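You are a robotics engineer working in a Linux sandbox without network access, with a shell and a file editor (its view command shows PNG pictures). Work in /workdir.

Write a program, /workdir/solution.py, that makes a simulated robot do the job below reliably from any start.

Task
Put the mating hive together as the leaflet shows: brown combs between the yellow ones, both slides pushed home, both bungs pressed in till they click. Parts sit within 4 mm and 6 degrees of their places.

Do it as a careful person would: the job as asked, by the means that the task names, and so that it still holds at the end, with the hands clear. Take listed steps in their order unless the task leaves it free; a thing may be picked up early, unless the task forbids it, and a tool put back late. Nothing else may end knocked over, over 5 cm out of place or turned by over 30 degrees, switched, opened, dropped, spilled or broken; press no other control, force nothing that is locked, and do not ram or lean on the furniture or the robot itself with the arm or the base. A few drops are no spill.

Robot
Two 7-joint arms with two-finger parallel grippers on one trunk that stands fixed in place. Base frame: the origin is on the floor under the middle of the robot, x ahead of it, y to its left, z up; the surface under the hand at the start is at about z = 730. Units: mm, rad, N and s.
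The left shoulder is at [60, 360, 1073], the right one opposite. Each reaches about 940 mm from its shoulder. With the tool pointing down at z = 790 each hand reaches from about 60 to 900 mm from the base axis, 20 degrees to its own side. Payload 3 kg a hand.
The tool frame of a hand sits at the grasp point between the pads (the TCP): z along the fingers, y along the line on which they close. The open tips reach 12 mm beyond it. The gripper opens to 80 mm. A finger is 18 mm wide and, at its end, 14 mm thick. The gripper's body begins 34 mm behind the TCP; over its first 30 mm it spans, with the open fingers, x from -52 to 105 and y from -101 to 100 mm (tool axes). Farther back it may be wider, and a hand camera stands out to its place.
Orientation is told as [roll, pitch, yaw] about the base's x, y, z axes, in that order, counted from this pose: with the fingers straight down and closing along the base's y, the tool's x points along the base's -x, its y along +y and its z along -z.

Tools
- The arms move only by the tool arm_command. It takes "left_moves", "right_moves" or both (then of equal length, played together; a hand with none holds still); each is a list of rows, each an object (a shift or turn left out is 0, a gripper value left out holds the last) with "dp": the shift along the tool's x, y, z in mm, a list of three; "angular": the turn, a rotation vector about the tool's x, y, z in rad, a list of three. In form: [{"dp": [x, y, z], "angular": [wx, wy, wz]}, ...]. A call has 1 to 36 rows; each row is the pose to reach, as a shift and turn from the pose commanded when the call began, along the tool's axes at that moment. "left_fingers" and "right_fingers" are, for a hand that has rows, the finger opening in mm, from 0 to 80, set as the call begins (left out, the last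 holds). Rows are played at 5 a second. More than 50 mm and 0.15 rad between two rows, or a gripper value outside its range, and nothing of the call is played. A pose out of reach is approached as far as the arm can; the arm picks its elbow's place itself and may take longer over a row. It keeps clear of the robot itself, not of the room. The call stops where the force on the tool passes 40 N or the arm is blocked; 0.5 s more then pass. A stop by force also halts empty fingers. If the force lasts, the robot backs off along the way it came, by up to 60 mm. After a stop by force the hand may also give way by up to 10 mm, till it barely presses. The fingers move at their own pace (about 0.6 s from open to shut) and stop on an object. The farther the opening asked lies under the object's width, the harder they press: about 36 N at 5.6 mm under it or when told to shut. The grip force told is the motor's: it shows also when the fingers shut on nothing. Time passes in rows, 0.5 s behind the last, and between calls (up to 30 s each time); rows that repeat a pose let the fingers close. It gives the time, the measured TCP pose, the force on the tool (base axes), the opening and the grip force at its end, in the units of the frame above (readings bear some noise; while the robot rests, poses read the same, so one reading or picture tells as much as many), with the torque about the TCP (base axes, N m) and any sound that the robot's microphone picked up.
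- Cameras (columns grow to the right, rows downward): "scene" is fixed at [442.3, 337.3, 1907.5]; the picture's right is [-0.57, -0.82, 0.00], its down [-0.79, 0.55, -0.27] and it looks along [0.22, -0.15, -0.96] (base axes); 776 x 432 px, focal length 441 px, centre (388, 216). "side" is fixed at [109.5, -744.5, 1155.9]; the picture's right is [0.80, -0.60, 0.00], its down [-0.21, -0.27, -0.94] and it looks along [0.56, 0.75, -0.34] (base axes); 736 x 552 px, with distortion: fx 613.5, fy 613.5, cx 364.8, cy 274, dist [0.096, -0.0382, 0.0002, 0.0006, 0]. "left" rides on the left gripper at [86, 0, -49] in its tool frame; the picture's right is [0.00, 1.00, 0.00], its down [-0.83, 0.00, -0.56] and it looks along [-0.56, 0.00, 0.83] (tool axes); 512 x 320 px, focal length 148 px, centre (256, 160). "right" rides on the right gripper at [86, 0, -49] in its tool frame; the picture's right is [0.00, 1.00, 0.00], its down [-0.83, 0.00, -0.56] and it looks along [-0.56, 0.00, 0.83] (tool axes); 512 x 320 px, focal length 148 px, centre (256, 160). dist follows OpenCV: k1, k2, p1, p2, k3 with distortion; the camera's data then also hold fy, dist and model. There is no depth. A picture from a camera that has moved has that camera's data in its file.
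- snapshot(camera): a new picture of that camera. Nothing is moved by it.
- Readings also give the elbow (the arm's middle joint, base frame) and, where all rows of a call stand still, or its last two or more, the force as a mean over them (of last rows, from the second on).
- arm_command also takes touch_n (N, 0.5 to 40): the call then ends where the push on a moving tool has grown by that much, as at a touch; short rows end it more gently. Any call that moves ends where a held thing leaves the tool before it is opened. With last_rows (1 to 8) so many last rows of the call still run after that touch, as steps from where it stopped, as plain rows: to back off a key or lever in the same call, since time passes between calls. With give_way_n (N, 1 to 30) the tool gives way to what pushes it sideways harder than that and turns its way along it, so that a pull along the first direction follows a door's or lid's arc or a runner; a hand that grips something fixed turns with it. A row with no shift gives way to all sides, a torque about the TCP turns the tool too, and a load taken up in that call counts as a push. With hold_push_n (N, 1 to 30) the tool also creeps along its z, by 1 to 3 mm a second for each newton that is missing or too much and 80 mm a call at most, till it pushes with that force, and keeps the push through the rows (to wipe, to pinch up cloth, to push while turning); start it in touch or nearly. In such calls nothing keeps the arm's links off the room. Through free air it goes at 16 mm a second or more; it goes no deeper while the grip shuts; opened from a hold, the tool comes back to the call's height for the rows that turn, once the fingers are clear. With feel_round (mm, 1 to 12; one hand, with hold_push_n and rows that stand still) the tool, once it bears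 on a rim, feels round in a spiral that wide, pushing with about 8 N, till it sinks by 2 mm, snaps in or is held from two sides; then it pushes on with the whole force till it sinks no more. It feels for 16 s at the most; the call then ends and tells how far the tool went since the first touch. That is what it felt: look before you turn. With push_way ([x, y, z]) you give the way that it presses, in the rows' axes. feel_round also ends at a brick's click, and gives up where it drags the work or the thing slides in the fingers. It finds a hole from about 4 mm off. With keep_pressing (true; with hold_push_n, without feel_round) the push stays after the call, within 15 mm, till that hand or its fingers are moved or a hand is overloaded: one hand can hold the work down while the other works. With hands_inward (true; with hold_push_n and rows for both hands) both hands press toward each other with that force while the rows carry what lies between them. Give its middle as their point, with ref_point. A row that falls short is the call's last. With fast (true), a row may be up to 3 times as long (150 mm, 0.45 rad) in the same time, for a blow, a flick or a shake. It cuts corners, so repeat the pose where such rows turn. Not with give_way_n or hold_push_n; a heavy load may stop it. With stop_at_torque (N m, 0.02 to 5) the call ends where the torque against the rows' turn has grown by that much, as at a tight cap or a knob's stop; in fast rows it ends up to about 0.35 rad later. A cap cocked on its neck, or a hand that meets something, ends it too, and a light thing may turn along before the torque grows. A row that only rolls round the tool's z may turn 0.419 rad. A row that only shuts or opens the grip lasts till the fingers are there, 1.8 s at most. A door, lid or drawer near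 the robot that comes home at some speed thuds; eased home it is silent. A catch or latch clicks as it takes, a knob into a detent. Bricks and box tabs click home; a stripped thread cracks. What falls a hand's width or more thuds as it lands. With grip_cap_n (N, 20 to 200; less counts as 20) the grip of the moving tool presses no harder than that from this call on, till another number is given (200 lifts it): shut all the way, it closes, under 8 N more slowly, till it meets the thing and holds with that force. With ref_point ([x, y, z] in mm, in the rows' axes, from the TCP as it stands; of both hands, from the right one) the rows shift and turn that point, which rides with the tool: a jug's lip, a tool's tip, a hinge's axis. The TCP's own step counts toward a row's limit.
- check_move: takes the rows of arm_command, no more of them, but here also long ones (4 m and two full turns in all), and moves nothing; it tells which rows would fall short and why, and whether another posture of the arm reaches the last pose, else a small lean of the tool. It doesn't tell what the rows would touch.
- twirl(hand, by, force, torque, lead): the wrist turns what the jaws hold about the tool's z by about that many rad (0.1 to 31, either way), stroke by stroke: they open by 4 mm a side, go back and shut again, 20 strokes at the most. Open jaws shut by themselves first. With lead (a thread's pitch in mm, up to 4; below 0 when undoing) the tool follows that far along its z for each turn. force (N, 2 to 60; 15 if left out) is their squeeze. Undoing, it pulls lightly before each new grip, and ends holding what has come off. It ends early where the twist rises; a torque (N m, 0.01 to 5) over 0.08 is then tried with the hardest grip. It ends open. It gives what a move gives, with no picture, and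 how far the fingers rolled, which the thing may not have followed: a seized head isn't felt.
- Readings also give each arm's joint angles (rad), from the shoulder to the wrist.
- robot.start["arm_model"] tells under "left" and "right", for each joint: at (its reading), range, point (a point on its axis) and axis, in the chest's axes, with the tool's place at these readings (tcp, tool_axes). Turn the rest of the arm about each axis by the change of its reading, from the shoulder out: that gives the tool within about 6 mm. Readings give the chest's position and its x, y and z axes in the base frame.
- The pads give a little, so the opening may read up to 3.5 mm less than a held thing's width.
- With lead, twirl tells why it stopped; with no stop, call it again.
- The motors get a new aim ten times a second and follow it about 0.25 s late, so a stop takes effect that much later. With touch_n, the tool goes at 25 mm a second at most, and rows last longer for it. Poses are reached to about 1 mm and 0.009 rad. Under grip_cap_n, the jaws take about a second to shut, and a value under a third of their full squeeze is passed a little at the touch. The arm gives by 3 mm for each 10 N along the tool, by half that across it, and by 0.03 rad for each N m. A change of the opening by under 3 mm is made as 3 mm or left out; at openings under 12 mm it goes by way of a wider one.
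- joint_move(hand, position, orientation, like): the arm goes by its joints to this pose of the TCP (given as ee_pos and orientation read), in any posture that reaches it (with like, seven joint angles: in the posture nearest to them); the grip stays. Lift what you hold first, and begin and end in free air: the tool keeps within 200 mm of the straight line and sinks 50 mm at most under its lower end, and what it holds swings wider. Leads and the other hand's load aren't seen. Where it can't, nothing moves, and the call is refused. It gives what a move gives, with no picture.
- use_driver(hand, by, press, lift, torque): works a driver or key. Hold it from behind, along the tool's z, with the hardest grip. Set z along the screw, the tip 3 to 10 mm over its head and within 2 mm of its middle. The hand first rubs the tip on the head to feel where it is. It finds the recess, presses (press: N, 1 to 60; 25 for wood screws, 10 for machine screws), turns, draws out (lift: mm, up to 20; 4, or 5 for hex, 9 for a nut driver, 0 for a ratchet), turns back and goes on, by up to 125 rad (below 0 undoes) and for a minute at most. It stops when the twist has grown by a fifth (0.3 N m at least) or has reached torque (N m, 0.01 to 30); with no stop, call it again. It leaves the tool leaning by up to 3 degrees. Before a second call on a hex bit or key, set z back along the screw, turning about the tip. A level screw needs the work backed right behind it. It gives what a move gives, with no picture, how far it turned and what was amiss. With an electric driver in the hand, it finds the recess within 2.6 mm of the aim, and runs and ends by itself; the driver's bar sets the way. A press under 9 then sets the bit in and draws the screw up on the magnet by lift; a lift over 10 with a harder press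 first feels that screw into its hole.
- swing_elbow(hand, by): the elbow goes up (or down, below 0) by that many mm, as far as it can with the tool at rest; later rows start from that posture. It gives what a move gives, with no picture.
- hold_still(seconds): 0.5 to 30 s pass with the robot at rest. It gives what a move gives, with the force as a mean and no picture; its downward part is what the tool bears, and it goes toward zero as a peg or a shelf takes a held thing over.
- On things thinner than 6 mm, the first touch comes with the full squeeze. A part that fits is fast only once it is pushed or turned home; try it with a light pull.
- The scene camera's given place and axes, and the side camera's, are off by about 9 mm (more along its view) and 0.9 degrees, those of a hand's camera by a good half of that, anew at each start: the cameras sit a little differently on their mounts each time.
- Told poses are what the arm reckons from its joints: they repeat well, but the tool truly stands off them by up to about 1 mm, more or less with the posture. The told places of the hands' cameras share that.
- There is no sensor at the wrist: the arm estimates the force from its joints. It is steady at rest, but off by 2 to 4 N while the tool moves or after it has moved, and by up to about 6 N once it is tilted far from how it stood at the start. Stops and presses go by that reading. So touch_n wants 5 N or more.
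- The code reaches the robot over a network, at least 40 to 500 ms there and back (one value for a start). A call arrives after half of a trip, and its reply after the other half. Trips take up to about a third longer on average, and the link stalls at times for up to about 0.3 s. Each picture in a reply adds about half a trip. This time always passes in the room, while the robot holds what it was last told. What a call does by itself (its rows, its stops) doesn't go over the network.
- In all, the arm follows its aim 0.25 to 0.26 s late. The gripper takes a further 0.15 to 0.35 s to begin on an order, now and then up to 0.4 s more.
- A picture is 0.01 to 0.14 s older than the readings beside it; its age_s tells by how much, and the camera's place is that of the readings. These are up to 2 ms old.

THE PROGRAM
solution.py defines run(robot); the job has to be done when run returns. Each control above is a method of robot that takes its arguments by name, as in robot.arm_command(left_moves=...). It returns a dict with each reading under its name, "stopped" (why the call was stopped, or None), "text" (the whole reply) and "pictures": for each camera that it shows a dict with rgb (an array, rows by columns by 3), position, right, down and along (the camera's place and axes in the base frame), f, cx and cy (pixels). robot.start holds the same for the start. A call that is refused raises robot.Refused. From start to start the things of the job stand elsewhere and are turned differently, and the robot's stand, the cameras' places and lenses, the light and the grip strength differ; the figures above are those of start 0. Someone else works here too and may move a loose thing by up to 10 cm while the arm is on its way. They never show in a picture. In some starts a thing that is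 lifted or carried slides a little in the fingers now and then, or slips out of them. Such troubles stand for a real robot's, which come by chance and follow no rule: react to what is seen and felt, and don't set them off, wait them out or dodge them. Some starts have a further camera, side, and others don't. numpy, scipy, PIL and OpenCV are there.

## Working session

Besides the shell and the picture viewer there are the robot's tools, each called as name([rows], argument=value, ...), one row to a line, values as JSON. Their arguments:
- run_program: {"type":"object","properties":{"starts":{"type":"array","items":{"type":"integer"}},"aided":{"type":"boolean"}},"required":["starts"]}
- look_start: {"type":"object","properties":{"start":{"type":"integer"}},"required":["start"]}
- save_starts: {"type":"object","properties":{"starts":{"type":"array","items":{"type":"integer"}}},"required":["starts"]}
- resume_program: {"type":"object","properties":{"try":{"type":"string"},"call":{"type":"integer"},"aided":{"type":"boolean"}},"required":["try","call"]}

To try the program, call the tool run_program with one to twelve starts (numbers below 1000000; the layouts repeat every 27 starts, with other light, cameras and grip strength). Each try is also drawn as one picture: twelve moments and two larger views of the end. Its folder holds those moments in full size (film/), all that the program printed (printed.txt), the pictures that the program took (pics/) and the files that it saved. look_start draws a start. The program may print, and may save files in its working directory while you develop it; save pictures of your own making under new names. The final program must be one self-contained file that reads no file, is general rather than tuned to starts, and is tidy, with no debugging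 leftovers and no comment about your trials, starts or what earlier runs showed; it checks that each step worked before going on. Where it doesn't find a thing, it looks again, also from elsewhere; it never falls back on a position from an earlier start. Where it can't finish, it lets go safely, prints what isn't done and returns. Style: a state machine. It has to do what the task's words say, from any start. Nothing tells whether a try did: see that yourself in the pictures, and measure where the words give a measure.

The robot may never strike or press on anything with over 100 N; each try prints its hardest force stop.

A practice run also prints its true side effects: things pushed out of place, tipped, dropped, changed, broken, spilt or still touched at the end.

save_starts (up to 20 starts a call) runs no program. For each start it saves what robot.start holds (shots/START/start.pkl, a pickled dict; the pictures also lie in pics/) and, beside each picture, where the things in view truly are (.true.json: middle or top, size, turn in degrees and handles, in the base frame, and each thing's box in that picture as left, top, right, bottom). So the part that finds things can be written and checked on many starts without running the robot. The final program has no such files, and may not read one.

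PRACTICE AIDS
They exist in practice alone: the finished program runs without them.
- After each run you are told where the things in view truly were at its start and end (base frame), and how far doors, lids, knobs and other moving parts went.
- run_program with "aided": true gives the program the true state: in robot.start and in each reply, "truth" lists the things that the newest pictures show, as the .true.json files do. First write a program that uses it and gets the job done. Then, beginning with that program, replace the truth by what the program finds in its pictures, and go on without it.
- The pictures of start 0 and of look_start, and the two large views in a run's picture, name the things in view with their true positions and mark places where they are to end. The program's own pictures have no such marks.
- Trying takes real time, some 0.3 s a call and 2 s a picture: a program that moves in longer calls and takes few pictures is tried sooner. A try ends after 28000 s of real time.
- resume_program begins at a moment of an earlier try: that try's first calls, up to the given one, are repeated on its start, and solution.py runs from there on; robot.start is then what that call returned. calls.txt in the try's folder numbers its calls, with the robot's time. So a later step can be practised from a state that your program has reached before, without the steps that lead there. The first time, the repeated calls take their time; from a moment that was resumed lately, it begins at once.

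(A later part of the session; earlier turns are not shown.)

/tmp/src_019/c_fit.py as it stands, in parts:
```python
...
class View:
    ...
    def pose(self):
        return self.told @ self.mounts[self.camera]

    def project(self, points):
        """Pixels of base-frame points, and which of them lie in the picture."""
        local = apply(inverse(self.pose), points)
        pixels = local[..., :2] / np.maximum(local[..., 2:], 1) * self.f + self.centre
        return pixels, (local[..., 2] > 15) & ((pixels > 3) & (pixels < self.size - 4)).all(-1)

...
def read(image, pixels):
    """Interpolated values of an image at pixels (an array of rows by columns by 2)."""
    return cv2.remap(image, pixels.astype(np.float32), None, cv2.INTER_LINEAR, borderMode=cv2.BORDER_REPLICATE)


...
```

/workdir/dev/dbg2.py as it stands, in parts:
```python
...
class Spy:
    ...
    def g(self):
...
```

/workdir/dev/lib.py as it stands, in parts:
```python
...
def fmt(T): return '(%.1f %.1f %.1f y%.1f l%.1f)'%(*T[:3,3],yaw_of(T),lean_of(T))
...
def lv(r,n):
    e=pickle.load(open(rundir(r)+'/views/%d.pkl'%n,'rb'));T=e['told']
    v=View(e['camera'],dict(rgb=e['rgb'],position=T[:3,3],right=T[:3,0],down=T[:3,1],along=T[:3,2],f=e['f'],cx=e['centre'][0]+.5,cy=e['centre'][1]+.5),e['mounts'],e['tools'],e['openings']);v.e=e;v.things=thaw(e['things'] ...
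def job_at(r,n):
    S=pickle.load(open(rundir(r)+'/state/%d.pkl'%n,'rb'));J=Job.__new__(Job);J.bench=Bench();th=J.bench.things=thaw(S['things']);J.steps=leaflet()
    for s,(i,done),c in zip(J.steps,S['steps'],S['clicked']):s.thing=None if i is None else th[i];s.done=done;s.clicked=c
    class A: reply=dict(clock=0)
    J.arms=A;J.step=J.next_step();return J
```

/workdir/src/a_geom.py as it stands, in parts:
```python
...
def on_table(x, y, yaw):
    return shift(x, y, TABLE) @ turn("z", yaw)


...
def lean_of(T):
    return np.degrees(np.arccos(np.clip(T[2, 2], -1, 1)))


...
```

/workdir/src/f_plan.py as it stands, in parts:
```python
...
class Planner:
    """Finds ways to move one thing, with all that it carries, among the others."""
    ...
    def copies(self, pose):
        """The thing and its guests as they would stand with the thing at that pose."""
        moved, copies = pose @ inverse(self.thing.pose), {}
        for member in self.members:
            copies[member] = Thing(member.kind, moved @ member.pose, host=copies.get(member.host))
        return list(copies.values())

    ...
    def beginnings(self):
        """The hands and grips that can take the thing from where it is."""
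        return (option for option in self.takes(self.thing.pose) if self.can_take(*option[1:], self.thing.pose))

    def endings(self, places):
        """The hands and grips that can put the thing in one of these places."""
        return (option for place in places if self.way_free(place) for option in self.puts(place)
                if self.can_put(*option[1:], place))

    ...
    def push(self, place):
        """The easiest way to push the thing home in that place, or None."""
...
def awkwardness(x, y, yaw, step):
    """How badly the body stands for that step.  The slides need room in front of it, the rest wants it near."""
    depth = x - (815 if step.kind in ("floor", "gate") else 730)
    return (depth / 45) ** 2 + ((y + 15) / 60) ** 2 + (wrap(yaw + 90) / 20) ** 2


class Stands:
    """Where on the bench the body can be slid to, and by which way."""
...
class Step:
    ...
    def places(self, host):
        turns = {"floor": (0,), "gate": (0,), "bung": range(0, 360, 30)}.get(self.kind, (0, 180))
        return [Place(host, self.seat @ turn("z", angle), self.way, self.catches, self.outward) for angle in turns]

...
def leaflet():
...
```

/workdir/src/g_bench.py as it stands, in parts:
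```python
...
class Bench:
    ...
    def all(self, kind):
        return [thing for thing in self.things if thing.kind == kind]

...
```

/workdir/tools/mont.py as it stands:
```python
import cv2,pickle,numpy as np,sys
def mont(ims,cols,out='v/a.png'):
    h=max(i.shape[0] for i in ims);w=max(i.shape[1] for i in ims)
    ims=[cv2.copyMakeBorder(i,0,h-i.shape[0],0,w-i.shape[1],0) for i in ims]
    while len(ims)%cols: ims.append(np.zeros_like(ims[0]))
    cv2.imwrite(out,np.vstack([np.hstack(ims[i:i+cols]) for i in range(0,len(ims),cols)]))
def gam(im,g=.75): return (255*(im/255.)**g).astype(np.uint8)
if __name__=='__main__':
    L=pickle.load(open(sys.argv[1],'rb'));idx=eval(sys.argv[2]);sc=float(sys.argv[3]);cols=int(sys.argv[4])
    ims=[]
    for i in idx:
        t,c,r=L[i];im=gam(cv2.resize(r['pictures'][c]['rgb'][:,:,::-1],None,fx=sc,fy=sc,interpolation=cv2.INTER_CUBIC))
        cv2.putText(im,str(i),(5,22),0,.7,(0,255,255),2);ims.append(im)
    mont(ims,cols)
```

```bash
cd /workdir; grep -B2 -A2 "limit at 40" runs/027_start14/log.txt | cut -c1-150; grep -B3 -A4 "left the tool; the" runs/027_start12/log.txt | cut -c1-330; grep -B3 "the body isn't\|the rack isn't" runs/027_start{5,14}/log.txt -h | cut -c1-150;  awk '/^PLAN \[entrance/{p=1} p' runs/027_start21/log.txt | head -8 | cut -c1-150; grep -h "   plan" runs/027_start21/log.txt; grep -A18 "^SURVEY" runs/027_start21/log.txt | grep -v "#" | cut -c1-100;  grep "gate (" runs/027_start21/log.txt | head -2
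cat > /tmp/t.py <<'EOF'
exec(open('/workdir/dev/lib.py').read())
v=lv('027_start12',330);p=v.project(np.array([699,151,794.]))[0].astype(int);R=70
im=np.pad(np.clip(v.rgb,0,255).astype('u1')[:,:,::-1],((R,R),(R,R),(0,0)))[p[1]:p[1]+2*R,p[0]:p[0]+2*R]
a=gam(cv2.resize(im,(480,480),interpolation=cv2.INTER_CUBIC))
v=lv('027_start12',334);b=gam(cv2.resize(np.clip(v.rgb,0,255).astype('u1')[:,96:416,::-1],(480,480),interpolation=cv2.INTER_CUBIC))
cv2.imwrite('v/a.png',np.hstack([a,b]))
EOF
OMP_NUM_THREADS=1 python /tmp/t.py
```

```text
     #333 617s l 2r {'touch_n': 7} [728.9, -27.5, 864.8] F[1.8, -2.0, 3.1] op14.8  
RELEASE [yellow frame by the grid] #333 617s cpu88
     #334 618s l 4r {'left_fingers': 20.0} [729.1, -26.8, 865.7] F[0.2, -2.5, 0.8] op19.9 ['stopped in row 2 (left hand): the force on the tool passed
     #335 620s l 4r {'left_fingers': 20.0} [730.0, -26.5, 866.4] F[0.3, -1.6, 0.4] op19.9  
     #336 622s l 7r  [730.2, -26.6, 911.6] F[-0.2, -1.3, -0.9] op19.9  
     #328 683s l 4r {'left_fingers': 0.0} [628.4, 295.3, 845.2] F[0.4, 0.8, 2.2] op15.0  
CARRY [yellow frame by the entrance] #328 683s cpu81
     #329 685s l 8r  [628.1, 294.8, 866.9] F[0.2, 3.0, -1.8] op15.0  
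     #330 692s l 36r  [686.3, 100.6, 964.8] F[1.3, 3.6, 0.3] op0.0 ['heard: thud', 'stopped in row 34 (left hand): the held thing left the tool; the commanded pose is now the measured one'] 
yellow frame by the entrance: the left arm stopped: stopped in row 34 (left hand): the held thing left the tool; the commanded pose is now the measured one
RECOVER [yellow frame by the entrance] #330 692s cpu81
   TRUE [('foundation', [714.0, -88.0, 805.0], 95.0, 0), ('foundation', [699.0, 151.0, 794.0], 139.0, 94)]
     #332 694s l 4r {'left_fingers': 0.0} [686.3, 100.5, 964.9] F[1.1, 2.9, 0.6] op0.0  
     #333 696s l 4r {'left_fingers': 30.0} [686.3, 100.5, 964.8] F[1.1, 3.0, 0.6] op30.0  
     #203 389s l 2r {'touch_n': 9} [763.8, -58.2, 869.6] F[0.3, -1.1, -1.2] op15.1  
   see v[204, 205] comb(held) m0.74 w0.59 n76 d[-0.8 -0.1  0.5] 0.3deg err[ 0.5  0.6 -1.5] yaw83/84 tilt0
   see v[204, 205] body m0.64 w0.37 n743 d[-0.   0.   0.1] 0.0deg err[ 1.3 -0.1  0.5] yaw-96/-97 tilt0
brown comb 2: the body isn't where it was
--
GRIP [brown comb 1] #256 482s cpu83
     #257 484s l 6r  [606.2, 390.3, 865.1] F[-0.8, -1.2, 1.7] op28.1  
   see v[258] rack m0.54 w0.37 n355 d[ 0.  0. -0.] 0.0deg err[-0.1  0.4  0.2] yaw91/-88 tilt0
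brown comb 1: the rack isn't where it was
PLAN [entrance slide] #63 138s cpu24
entrance slide: no way to do it
RECOVER [entrance slide] #63 138s cpu61
   TRUE [('gate', [673.0, -158.0, 743.0], 113.0, 90)]
     #65 171s l 9r  [734.5, 0.0, 882.9] F[-1.1, 1.9, 0.2] op0.0  
CHOOSE [entrance slide] #65 171s cpu61
PLAN [entrance slide] #65 171s cpu61
entrance slide: no way to do it
   plan floor right (583.9 39.0 730.0 y-90.4 l0.0) -> (794.0 2.7 738.6 y-87.8 l0.0) grip [  0. -24.  17.] tilt 22
    roof (923.7 -347.0 730.0 y-53.2 l0.0) m0.78 w0.75 p0.69 err[-0.3  0.  -0.4] yaw-53/127 tilt0
    body (862.9 5.3 729.9 y-87.8 l0.0) m0.69 w0.68 p0.63 err[-0.8  0.   0.4] yaw-87/-88 tilt0
    floor (583.9 39.0 730.0 y-90.4 l0.0) m0.80 w0.77 p0.82 err[ 0.3  0.7 -0.3] yaw-90/-90 tilt0
    crown (799.0 356.2 730.0 y-91.5 l0.0) m0.80 w0.69 p0.73 err[-0.   1.2  0. ] yaw-91/-92 tilt0
    gate (635.0 -151.4 732.0 y-55.8 l90.0) m0.75 w0.62 p0.87 err[-1.6 -0.3 -0.2] yaw-55/113 tilt90Traceback (most recent call last):
  File "/tmp/t.py", line 2, in <module>
    v=lv('027_start12',330);p=v.project(np.array([699,151,794.]))[0].astype(int);R=70
  File "<string>", line 48, in lv
FileNotFoundError: [Errno 2] No such file or directory: '/workdir/runs/027_start12/views/330.pkl'
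```

View /workdir/v/a.png

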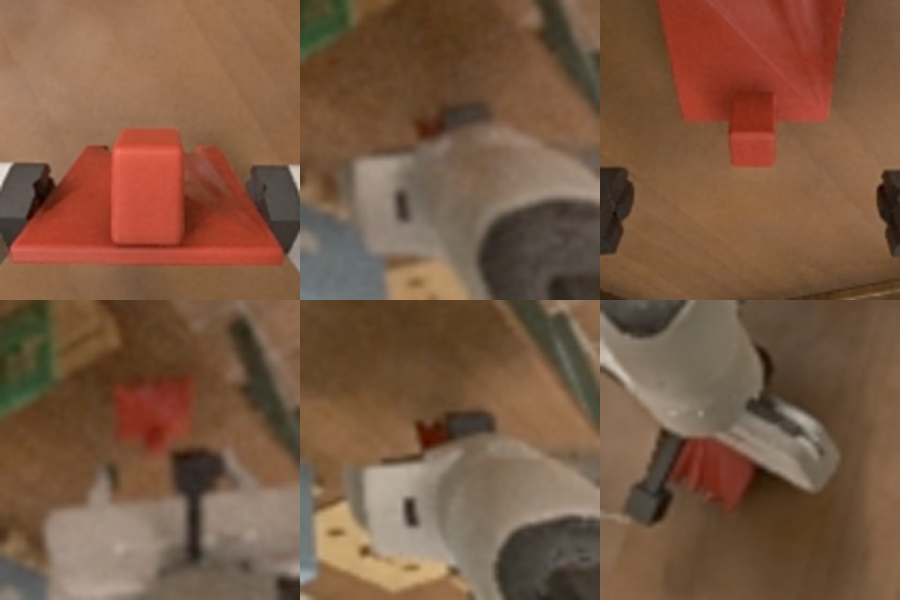

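```bash
cd /workdir; cat > /tmp/t.py <<'EOF'
exec(open('/workdir/dev/lib.py').read())
ns=sorted(int(f[:-4]) for f in os.listdir('runs/027_start12/views'));ns=[n for n in ns if n>329]
ims=[]
for n in ns[:14]:
    v=lv('027_start12',n);P=np.array([699,151,794.]);p,ok=v.project(P);p=p.astype(int);d=np.linalg.norm(v.pose[:3,3]-P);R=int(v.f*150/d)
    if not ok: continue
    im=np.pad(np.clip(v.rgb,0,255).astype('u1')[:,:,::-1],((R,R),(R,R),(0,0)))[p[1]:p[1]+2*R,p[0]:p[0]+2*R]
    ims.append((d/v.f,gam(cv2.resize(im,(330,330),interpolation=cv2.INTER_CUBIC))))
ims.sort(key=lambda a:a[0]);cv2.imwrite('v/a.png',np.hstack([i for _,i in ims[:3]]))
EOF
OMP_NUM_THREADS=1 python /tmp/t.py
```

```text
(no output)
```

View /workdir/v/a.png

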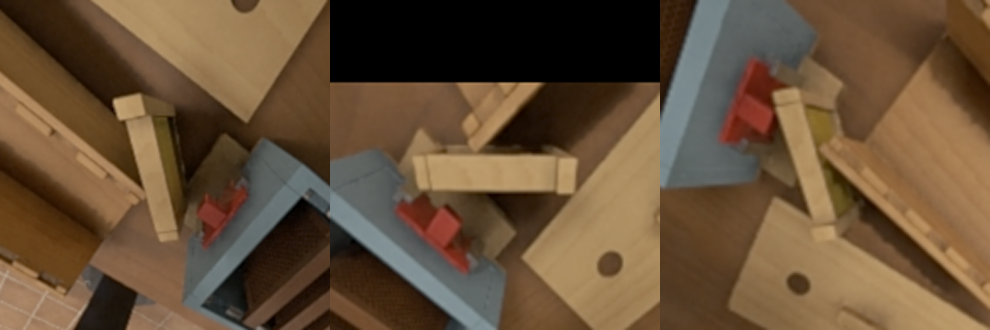

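```bash
cd /workdir; grep -B14 "limit at 40" runs/027_start14/log.txt | cut -c1-150 | head -14; cat > /tmp/t.py <<'EOF'
exec(open('/workdir/dev/lib.py').read())
J=job_at('027_start21',63);th=J.bench.things
for t in th: t.kind in('comb','foundation') or print(t.kind,fmt(t.pose),t.host and t.host.kind)
st=J.step;body=J.bench.all('body')[0];g=J.bench.all('gate')[0];P=Planner(g,th)
print('beg',[(round(c,1),h,gr.pose[:3,3].round(),round(180-lean_of(g.pose@gr.pose))) for c,h,gr in P.beginnings()])
print('end',[(round(c,1),h,round(180-lean_of(gr.pose))) for c,h,gr in P.endings(st.places(body))])
S=Stands(body,th);print((S.room>9).sum())
rating = awkwardness(*S.nodes.T, st)
allowed = (S.room > 9) & (S.cost > 0) & (abs(S.nodes[:, 2] + 90) <= 20)
goals = np.flatnonzero(allowed);goals = goals[np.argsort((rating + S.cost / 40 + np.maximum(20 - S.room, 0) / 10)[goals])]
print(len(goals),S.nodes[goals[:900]].min(0),S.nodes[goals[:900]].max(0))
for n in goals[:900:90]:
    c=S.planner.copies(on_table(*S.nodes[n]));T=S.planner.others+c
    print(S.nodes[n],bool(Planner(c[1],T).push(leaflet()[0].places(c[0])[0])),[(round(k,1),h,round(180-lean_of(gr.pose))) for k,h,gr in Planner(g,T).endings(st.places(c[0]))][:6])
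EOF
OMP_NUM_THREADS=1 python /tmp/t.py | sed 's/np.float64//g'
```

```text
     #322 602s l 36r  [705.6, 62.5, 985.3] F[-1.3, -0.8, -1.3] op14.8  
     #323 605s l 10r  [730.4, -28.0, 965.4] F[0.0, -0.7, 0.6] op14.8  
INSERT [yellow frame by the grid] #323 605s cpu87
   see v[324, 325] foundation(held) m0.78 w0.72 n114 d[-0.  -0.6 -0.5] 0.8deg err[-0.9  0.6 -0.8] yaw-89/90 tilt1
   see v[324, 325] body m0.77 w0.69 n832 d[-0.1 -0.  -0. ] 0.0deg err[0.3 0.6 0.5] yaw-89/-90 tilt0
     #326 611s l 22r {'touch_n': 9} [729.9, -27.8, 875.9] F[-0.2, -0.1, 2.7] op14.8  
     #327 612s l 2r {'touch_n': 9} [729.9, -27.8, 875.9] F[-0.2, -0.1, 2.8] op14.8  
   see v[328, 329] foundation(held) m0.81 w0.65 n78 d[ 0.5  0.  -0. ] 0.1deg err[ 0.3  0.2 -0.2] yaw-89/90 tilt0
   see v[328, 329] body m0.75 w0.62 n801 d[0.3 0.1 0.1] 0.1deg err[0.6 0.7 0.5] yaw-89/-90 tilt0
     #330 615s l 10r {'touch_n': 8} [728.8, -27.6, 866.2] F[1.2, -2.5, 2.0] op14.8  
   see v[331, 332] foundation(held) m0.80 w0.62 n72 d[-0.2 -0.   0.2] 0.2deg err[ 0.1  0.4 -0.1] yaw-89/90 tilt0
   see v[331, 332] body m0.74 w0.57 n812 d[-0.3 -0.1 -0. ] 0.0deg err[0.3 0.6 0.5] yaw-90/-90 tilt0
     #333 617s l 2r {'touch_n': 7} [728.9, -27.5, 864.8] F[1.8, -2.0, 3.1] op14.8  
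RELEASE [yellow frame by the grid] #333 617s cpu88
roof (923.7 -347.0 730.0 y-53.2 l0.0) None
body (865.6 4.9 730.0 y-87.8 l0.0) None
floor (796.6 2.3 738.7 y-87.8 l0.0) body
crown (799.0 356.2 730.0 y-91.5 l0.0) None
rack (629.5 266.7 730.0 y-88.1 l0.0) None
block (663.6 -238.7 730.0 y82.3 l0.0) None
grid (659.9 -263.0 735.7 y82.4 l2.1) block
gate (635.0 -151.4 732.0 y-55.8 l90.0) None
leaflet (969.4 365.0 729.0 y-89.3 l0.0) None
feeder (669.9 -511.0 730.0 y81.6 l0.0) None
bung (668.4 -432.0 730.0 y0.1 l0.0) None
bung (683.5 -352.5 730.0 y0.2 l0.0) None
beg []
end []
17140
870 [ 740 -110 -110] [1000   40  -70]
[820 -10 -90] True [(0.1, 'left', 25), (0.1, 'left', 25), (0.1, 'left', 35), (0.1, 'left', 35), (0.2, 'left', 15), (0.4, 'left', 45)]
[850 -10 -90] True []
[850  20 -85] True [(0.2, 'left', 25), (0.2, 'left', 35), (0.2, 'left', 35), (0.2, 'left', 25), (0.4, 'left', 15), (0.4, 'left', 45)]
[ 830   10 -110] True []
[850   0 -70] True [(0.0, 'left', 25), (0.1, 'left', 15), (0.1, 'left', 35), (0.1, 'left', 35), (0.2, 'left', 5), (0.5, 'left', 25)]
[830  30 -80] True [(0.1, 'left', 15), (0.2, 'left', 5), (0.5, 'left', 15)]
[770 -10 -75] True [(0.2, 'left', 5)]
[ 750   10 -100] True [(0.1, 'left', 15), (0.1, 'left', 15), (0.2, 'left', 5), (0.4, 'left', 5)]
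[910 -10 -70] True [(0.2, 'left', 35), (0.4, 'left', 35), (0.4, 'left', 45), (0.4, 'left', 45), (0.4, 'left', 25), (1.1, 'left', 55)]
[980 -70 -70] False []
```

```bash
cd /workdir && ls && wc -l src/*.py && ls dev runs | head -100
```

```text
__pycache__
dev
mk
mk2
pics
runs
shots
solution.py
src
start0
tools
v
  201 src/a_geom.py
   91 src/b_model.py
  195 src/c_fit.py
  231 src/d_find.py
  173 src/e_arm.py
  475 src/f_plan.py
  133 src/g_bench.py
  417 src/h_job.py
    4 src/z_run.py
 1920 total
dev:
base0.py
cases.py
col.py
col2.py
dbg.py
dbg2.py
dims.py
e1.py
e2.py
e3.py
e4.py
ed.py
env.py
fitdims.py
leaf.pkl
leaf.py
lg
lib.py
m1.py
p1.py
p2.py
p3.py
refine.py
rel.py
show.py
sm
sv.py
t_find.py
t_fr.py
t_plan.py
t_pres.py
t_why.py
tp
x1.py
x2.py
x3.py
x4.py
x5.py
xb.py

runs:
003_start0
004_start0
005_start0
006_start17
006_start3
006_start5
007_start0
008_start0
009_start0
010_start0
011_start0
012_start9
013_start18
014_start28
014_start29
014_start34
014_start36
014_start37
014_start38
014_start41
014_start47
014_start50
014_start53
015_start10
016_start0
017_start0
018_start0
019_start0
019_start13
019_start16
019_start25
019_start4
019_start6
019_start8
019_start9
020_start16
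021_start0
022_start0
023_start0
024_start0
024_start13
024_start6
024_start9
025_start0
026_start1
026_start11
026_start12
026_start17
026_start2
026_start3
027_start12
027_start14
027_start21
027_start5
```

```bash
cd /workdir && cat src/a_geom.py src/b_model.py
```

```text
"""Assembles the mating hive in the order of its leaflet.

Every part has a small polyhedral model.  The parts are found by colour in the
cameras' pictures, measured by fitting the models' edges, gripped in a way that
is both within reach and clear of the neighbours, guided in under the eyes of
both hand cameras, and measured again where they sit.  Units: mm, N, degrees.
"""
import itertools
from collections import Counter, namedtuple
from enum import Enum, auto
from functools import partial

import cv2
import numpy as np
from scipy.sparse import csr_matrix
from scipy.sparse.csgraph import dijkstra
from scipy.spatial import ConvexHull
from scipy.spatial.transform import Rotation

HANDS = ("left", "right")
TABLE = 730.0
UP = np.array([0.0, 0.0, 1.0])


# ------------------------------------------------------------------ geometry

def shift(x=0.0, y=0.0, z=0.0):
    T = np.eye(4)
    T[:3, 3] = x, y, z
    return T


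def turn(axis, degrees):
    T = np.eye(4)
    i, j = {"x": (1, 2), "y": (2, 0), "z": (0, 1)}[axis]
    T[i, i] = T[j, j] = np.cos(np.radians(degrees))
    T[j, i] = np.sin(np.radians(degrees))
    T[i, j] = -T[j, i]
    return T


def frame(position, axes):
    T = shift(*position)
    T[:3, :3] = Rotation.from_matrix(axes).as_matrix()
    return T


def twist(step):
    """The pose for a shift step[:3] and a rotation vector step[3:] (rad)."""
    T = shift(*step[:3])
    T[:3, :3] = Rotation.from_rotvec(step[3:]).as_matrix()
    return T


def untwist(T):
    return np.r_[T[:3, 3], Rotation.from_matrix(T[:3, :3]).as_rotvec()]


def inverse(T):
    return np.linalg.inv(T)


def apply(T, points):
    return np.asarray(points, float) @ T[:3, :3].T + T[:3, 3]


def unit(v):
    v = np.asarray(v, float)
    return v / np.maximum(np.linalg.norm(v, axis=-1, keepdims=True), 1e-9)


def on_table(x, y, yaw):
    return shift(x, y, TABLE) @ turn("z", yaw)


def yaw_of(T):
    return np.degrees(np.arctan2(T[1, 0], T[0, 0]))


def lean_of(T):
    return np.degrees(np.arccos(np.clip(T[2, 2], -1, 1)))


def wrap(degrees):
    return (degrees + 180) % 360 - 180


def apart(A, B):
    """Distance and angle between two poses."""
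    cosine = (np.trace(A[:3, :3].T @ B[:3, :3]) - 1) / 2
    return np.linalg.norm(A[:3, 3] - B[:3, 3]), np.degrees(np.arccos(np.clip(cosine, -1, 1)))


def between(A, B, share):
    """The pose that share of the way from A to B."""
    turned = A @ twist(np.r_[0, 0, 0, untwist(inverse(A) @ B)[3:] * share])
    return frame(A[:3, 3] + (B[:3, 3] - A[:3, 3]) * share, turned[:3, :3])


def box(colour, x, y, z):
    return colour, np.array(list(itertools.product(x, y, z)), float)


def prism(colour, axis, span, outline):
    """A convex outline drawn out along one axis."""
    return colour, np.array([np.insert(np.array(p, float), axis, s) for s in span for p in outline])


def disc(colour, x, y, radius, z, sides=20):
    a = np.arange(sides) * 2 * np.pi / sides
    return prism(colour, 2, z, np.c_[x + radius * np.cos(a), y + radius * np.sin(a)])


def mirrored(axis, *solids):
    flip = np.where(np.arange(3) == axis, -1, 1)
    return list(solids) + [(colour, corners * flip) for colour, corners in solids]


class Shape:
    """A union of convex solids, each of one colour, with points along its edges and on its faces."""

    def __init__(self, solids, spacing=3.0):
        self.solids = [corners for _, corners in solids]
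        self.corners = np.vstack(self.solids)
        self.low, self.high = self.corners.min(0), self.corners.max(0)
        self.middle, self.radius = (self.low + self.high) / 2, np.linalg.norm(self.high - self.low) / 2
        self.colours = np.array([COLOURS.index(colour) for colour, _ in solids])
        faces, edges, skin, first = [], [], [], 0
        for _, corners in solids:
            planes = []
            for plane in ConvexHull(corners).equations:
                if all(plane[:3] @ known[:3] < 0.99999 for known in planes):
                    planes.append(plane)
            planes = np.array(planes)
            touch = abs(corners @ planes[:, :3].T + planes[:, 3]) < 0.02
            for i, j in itertools.combinations(range(len(corners)), 2):
                shared = np.flatnonzero(touch[i] & touch[j])
                if len(shared) >= 2:
                    count = max(1, int(np.linalg.norm(corners[i] - corners[j]) / spacing))
                    edges += [(first + i, first + j, (k + 0.5) / count, *planes[shared[:2], :3].ravel())
                              for k in range(count)]
            skin += [self._face_points(corners[touch[:, k]], planes, k, len(faces)) for k in range(len(planes))]
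            faces.append(planes)
            first += len(corners)
        self.planes = np.vstack(faces)
        self.starts = np.cumsum([0] + [len(planes) for planes in faces[:-1]])
        self.owner = np.repeat(np.arange(len(faces)), [len(planes) for planes in faces])
        edges = np.array(edges)
        a, b = self.corners[edges[:, 0].astype(int)], self.corners[edges[:, 1].astype(int)]
        points = a + (b - a) * edges[:, 2:3]
        sides = edges[:, 3:].reshape(-1, 2, 3)
        bare = (self.distance(points + 0.3 * unit(sides.sum(1))) > 0.02)
        self.edge_source = edges[bare, :3]
        self.edge_points, self.edge_ways, self.edge_sides = points[bare], unit(b - a)[bare], sides[bare]
        self.edge_lots = (np.arange(bare.sum()) * 0.618034) % 1
        self.spacing = spacing
        skin = np.vstack(skin)
        skin = skin[self.distance(skin[:, :3] + 0.5 * skin[:, 3:6]) > 0.1]
        self.skin, self.skin_normals = skin[:, :3], skin[:, 3:6]
        self.skin_colours = self.colours[skin[:, 6].astype(int)]
        self.shell = np.vstack([self.corners, self.edge_points[self.edge_lots < 0.4], self.skin[::3]])

    @staticmethod
    def _face_points(corners, planes, k, solid, pitch=7.0):
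        normal, middle = planes[k, :3], corners.mean(0)
        u = unit(np.cross(normal, np.eye(3)[np.argmin(abs(normal))]))
        v = np.cross(normal, u)
        grid = []
        for way in (u, v):
            reach = (corners - middle) @ way
            count = max(1, round(np.ptp(reach) / pitch))
            grid.append(reach.min() + (np.arange(count) + 0.5) / count * np.ptp(reach))
        points = np.array([middle + a * u + b * v for a in grid[0] for b in grid[1]])
        points = points[(points @ planes[:, :3].T + planes[:, 3]).max(1) < 0.05]
        return np.c_[points, np.tile(np.r_[normal, solid], (len(points), 1))]

    def distance(self, points):
        """Signed distance of points from the shape; never more than the true one."""
        heights = points @ self.planes[:, :3].T + self.planes[:, 3]
        return np.maximum.reduceat(heights, self.starts, axis=1).min(1)

    def cast(self, origin, ways):
        """For rays from one origin: the range to the first hit (inf for none) and the face hit."""
        ways = np.where(abs(ways) < 1e-9, 1e-9, ways)
        near, far = (self.low - origin) / ways, (self.high - origin) / ways
        leave = np.maximum(near, far).min(1)
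        rays = np.flatnonzero((np.minimum(near, far).max(1) <= leave) & (leave > 0))
        reach, face = np.full(len(ways), np.inf), np.zeros(len(ways), int)
        if len(rays):
            slope = (ways[rays] @ self.planes[:, :3].T).astype(np.float32)
            slope[slope == 0] = 1e-9
            t = -(self.planes[:, :3] @ origin + self.planes[:, 3]).astype(np.float32) / slope
            entries = np.where(slope < 0, t, -np.inf)
            enter = np.maximum.reduceat(entries, self.starts, axis=1)
            leave = np.minimum.reduceat(np.where(slope > 0, t, np.inf), self.starts, axis=1)
            enter[(enter > leave) | (enter <= 0)] = np.inf
            solid = enter.argmin(1)
            reach[rays] = enter[np.arange(len(rays)), solid]
            face[rays] = np.where(self.owner == solid[:, None], entries, -np.inf).argmax(1)
        return reach, face


# -------------------------------------------------------------------- models

# Each paint against the bench, in logarithms: brightness, red less green, blue less green; then their spreads.
PAINTS = {"table": ((-0.03, -0.02, -0.03), (0.32, 0.07, 0.10)), "blue": ((0.30, -0.59, 0.50), (0.50, 0.10, 0.10)),
          "red": ((-0.05, 0.42, 0.14), (0.40, 0.16, 0.12)), "green": ((-0.15, -0.62, 0.00), (0.40, 0.20, 0.13)),
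          "white": ((0.70, -0.34, 0.31), (0.35, 0.07, 0.08)), "wood": ((0.60, -0.16, -0.02), (0.22, 0.07, 0.09)),
          "brown": ((-0.20, 0.02, 0.03), (0.50, 0.08, 0.14)), "cork": ((0.15, -0.04, -0.03), (0.20, 0.06, 0.08)),
          "pine": ((0.40, -0.07, 0.00), (0.25, 0.04, 0.07)), "dark": ((-1.00, 0.00, -0.15), (0.50, 0.20, 0.25))}
COLOURS = list(PAINTS) + ["metal", "any", "robot"]
ROBOT = COLOURS.index("robot")
TO_PAINT = np.array([[1 / 3, 1, 0], [1 / 3, -1, -1], [1 / 3, 0, 1]])
TINTS = np.array([mean for mean, _ in PAINTS.values()] + [[np.nan] * 3] * 3) @ np.linalg.inv(TO_PAINT)
TINTS[[COLOURS.index("brown"), COLOURS.index("cork")]] = np.nan  # Brighter or darker than what is round them, by the light.

# The body's x runs from the entrance to the feeder; the floor slide goes in from its -y side.
NOTCHES = [-103.5 + 35 * k for k in range(5)]
FRAMES = ("comb", "foundation")
GROOVE = 61.5
HOLES = (-80.0, 80.0)
RACK_SLOTS = [shift(x, 0, 18) for x in (-80, -40, 0, 40, 80)]
BLOCK_SLOTS = [shift(x, 0, 6) for x in (-25, 25)]


def make_shapes():
    teeth = [(-122, NOTCHES[0] - 9.2)] + [(x + 9.2, x + 25.8) for x in NOTCHES[:-1]] + [(NOTCHES[-1] + 9.2, 54)]
    pegs = [(-97.5, -89.3), (89.3, 97.5)] + [(x + 9.3, x + 30.7) for x in (-80, -40, 0, 40)]
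    solids = {
        "body": [box("wood", (-136, 136), (-69, 69), (0, 8)), box("wood", (-171.5, -136), (-49.7, 49.7), (0, 16.5)),
                 box("any", (-122, 122), (-55, 55), (13, 17)), box("dark", (-100, 100), (-69.03, -68), (8, 12.8)),
                 box("dark", (-136.03, -135), (-23, 23), (16.5, 30))]
        + mirrored(0, box("blue", (122, 136), (-69, 69), (8, 125)))
        + mirrored(1, box("blue", (-122, 122), (55, 69), (8, 111)), box("blue", (-122, 122), (62, 69), (111, 125)),
                   box("metal", (-145, -142), (25, 36), (16.5, 69.5)), box("metal", (-142, -136), (31, 36), (16.5, 69.5)),
                   box("wood", (GROOVE - 6, GROOVE - 3), (49, 55), (17, 110)),
                   box("wood", (GROOVE + 3, GROOVE + 6), (49, 55), (17, 110)),
                   *[box("metal", x, (55.6, 62), (111, 117)) for x in teeth]),
        "floor": [prism("white", 2, (0, 3.5), [(-98.4, 0), (98.4, 0), (98.4, 121.5), (92, 127.5), (-92, 127.5), (-98.4, 121.5)]),
                  box("wood", (-105.5, 105.5), (-7.3, 0), (0.6, 15)), box("wood", (-11.3, 11.3), (-30.7, -7.3), (0.6, 19.3))],
        "gate": [box("red", (-2, 2), (-29.8, 29.8), (0, 74)), box("red", (-23.6, -2), (-7.6, 7.6), (57, 74))],
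        "grid": [box("green", (-1.9, 1.9), (-54, 54), (0, 104))],
        "feeder": [box("white", (-21.1, 21.1), (-4, 4), (80, 98.4)), box("any", (-20, 20), (-48, 48), (0, 3))]
        + mirrored(0, box("white", (21.1, 23.1), (-49.1, 49.1), (1.5, 98.4)))
        + mirrored(1, prism("white", 2, (1.5, 98.4), [(-23.1, 49.1), (23.1, 49.1), (21.1, 51.1), (-21.1, 51.1)])),
        "comb": [box("brown", (-8, 8), (-61, 61), (82, 92)), box("brown", (-7.4, 7.4), (-50, 50), (0, 82))],
        "foundation": [box("wood", (-8, 8), (-61, 61), (82, 92)), box("wood", (-7.4, 7.4), (-50, 50), (0, 82))],
        "crown": [box("wood", (-136.3, 136.3), (-69, 69), (1, 7)), box("wood", (-27, 27), (-7.3, 7.3), (7, 26)),
                  box("any", (-110, 110), (-45, 45), (0, 1))] + [disc("dark", x, 0, 13, (2, 7.03)) for x in HOLES],
        "bung": [disc("cork", 0, 0, 16.8, (7.7, 22.4)), disc("cork", 0, 0, 11.5, (0, 7.7))],
        "roof": [box("wood", (-152, 152), (-8.8, 8.8), (66, 89.3)),
                 prism("blue", 0, (-146, 146), [(-78, 0), (78, 0), (78, 34), (0, 66.5), (-78, 34)])]
        + mirrored(1, prism("red", 0, (-153, 153), [(0, 72), (88.7, 34), (88.7, 30.4), (0, 68.4)])),
        "block": [box("pine", (-44.8, 44.8), (-64.4, 64.4), (1.2, 6)), box("pine", (-22.2, 22.2), (-64.4, 64.4), (6, 25.7)),
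                  box("any", (-35, 35), (-55, 55), (0, 1.2))] + mirrored(0, box("pine", (27.8, 44.8), (-64.4, 64.4), (6, 25.7))),
        "rack": [box("pine", (-99.6, 99.6), (-69, 69), (1.8, 6)), box("any", (-90, 90), (-60, 60), (0, 1.8))]
        + mirrored(1, box("pine", (-99.6, 99.6), (55.3, 69), (6, 100)), box("pine", (-99.6, 99.6), (63, 69), (100, 106.5)),
                   *[box("pine", x, (55.6, 62), (100, 106)) for x in pegs]),
        "leaflet": [prism("white", 0, (-210, 210), [(0, 2), (125.5, 271), (128, 270), (2.5, 1)])],
    }
    return {kind: Shape(parts) for kind, parts in solids.items()}


SHAPES = make_shapes()
FINGER = Shape([prism("robot", 0, (-9.5, 9.5), [(0, 12), (13, 12), (0, -9), (15, -9)]),
                prism("robot", 0, (-11, 11), [(3, -9), (15, -9), (12, -34), (28, -34)])], 4)
PALM = Shape([prism("robot", 1, (-102, 102), [(-20, -34), (20, -34), (31, -75), (-31, -75), (31, -100), (-31, -100)])], 6)
WRIST = Shape([disc("robot", 0, 0, 50, (-290, -95), 10), box("robot", (-52, -20), (-20, 20), (-95, -45)),
               prism("robot", 1, (-16, 16), [(97, -41), (75, -55), (108, -63), (90, -79)]),
               prism("robot", 1, (-7, 7), [(78, -60), (88, -77), (25, -92), (25, -106)])], 8)
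TOOL_DOWN = turn("y", 180)
CAMERA = frame([86, 0, -49], np.array([[0, 1, 0], [-0.828, 0, -0.561], [-0.561, 0, 0.828]]).T)


def hand_bodies(tool, opening, whole=True):
    """The shapes of a hand with their poses; its own camera has no view of the wrist."""
    fingers = [(FINGER, tool @ turn("z", side) @ shift(0, opening / 2, 0)) for side in (0, 180)]
    return fingers + [(PALM, tool)] + [(WRIST, tool)] * whole


class Thing:
    """A part or a fixture.  Its pose is in the base frame, or in the tool frame of the hand that holds it."""

    def __init__(self, kind, pose, rests=False, host=None):
        self.kind, self.shape, self.pose = kind, SHAPES[kind], pose
        self.rests, self.host, self.hand = rests, host, None
        self.match = self.weakest = self.seen = self.paint = 0.0
        self.false_alarms, self.failed_grips = 0, []

    @property
    def middle(self):
        return apply(self.pose, self.shape.middle)
```

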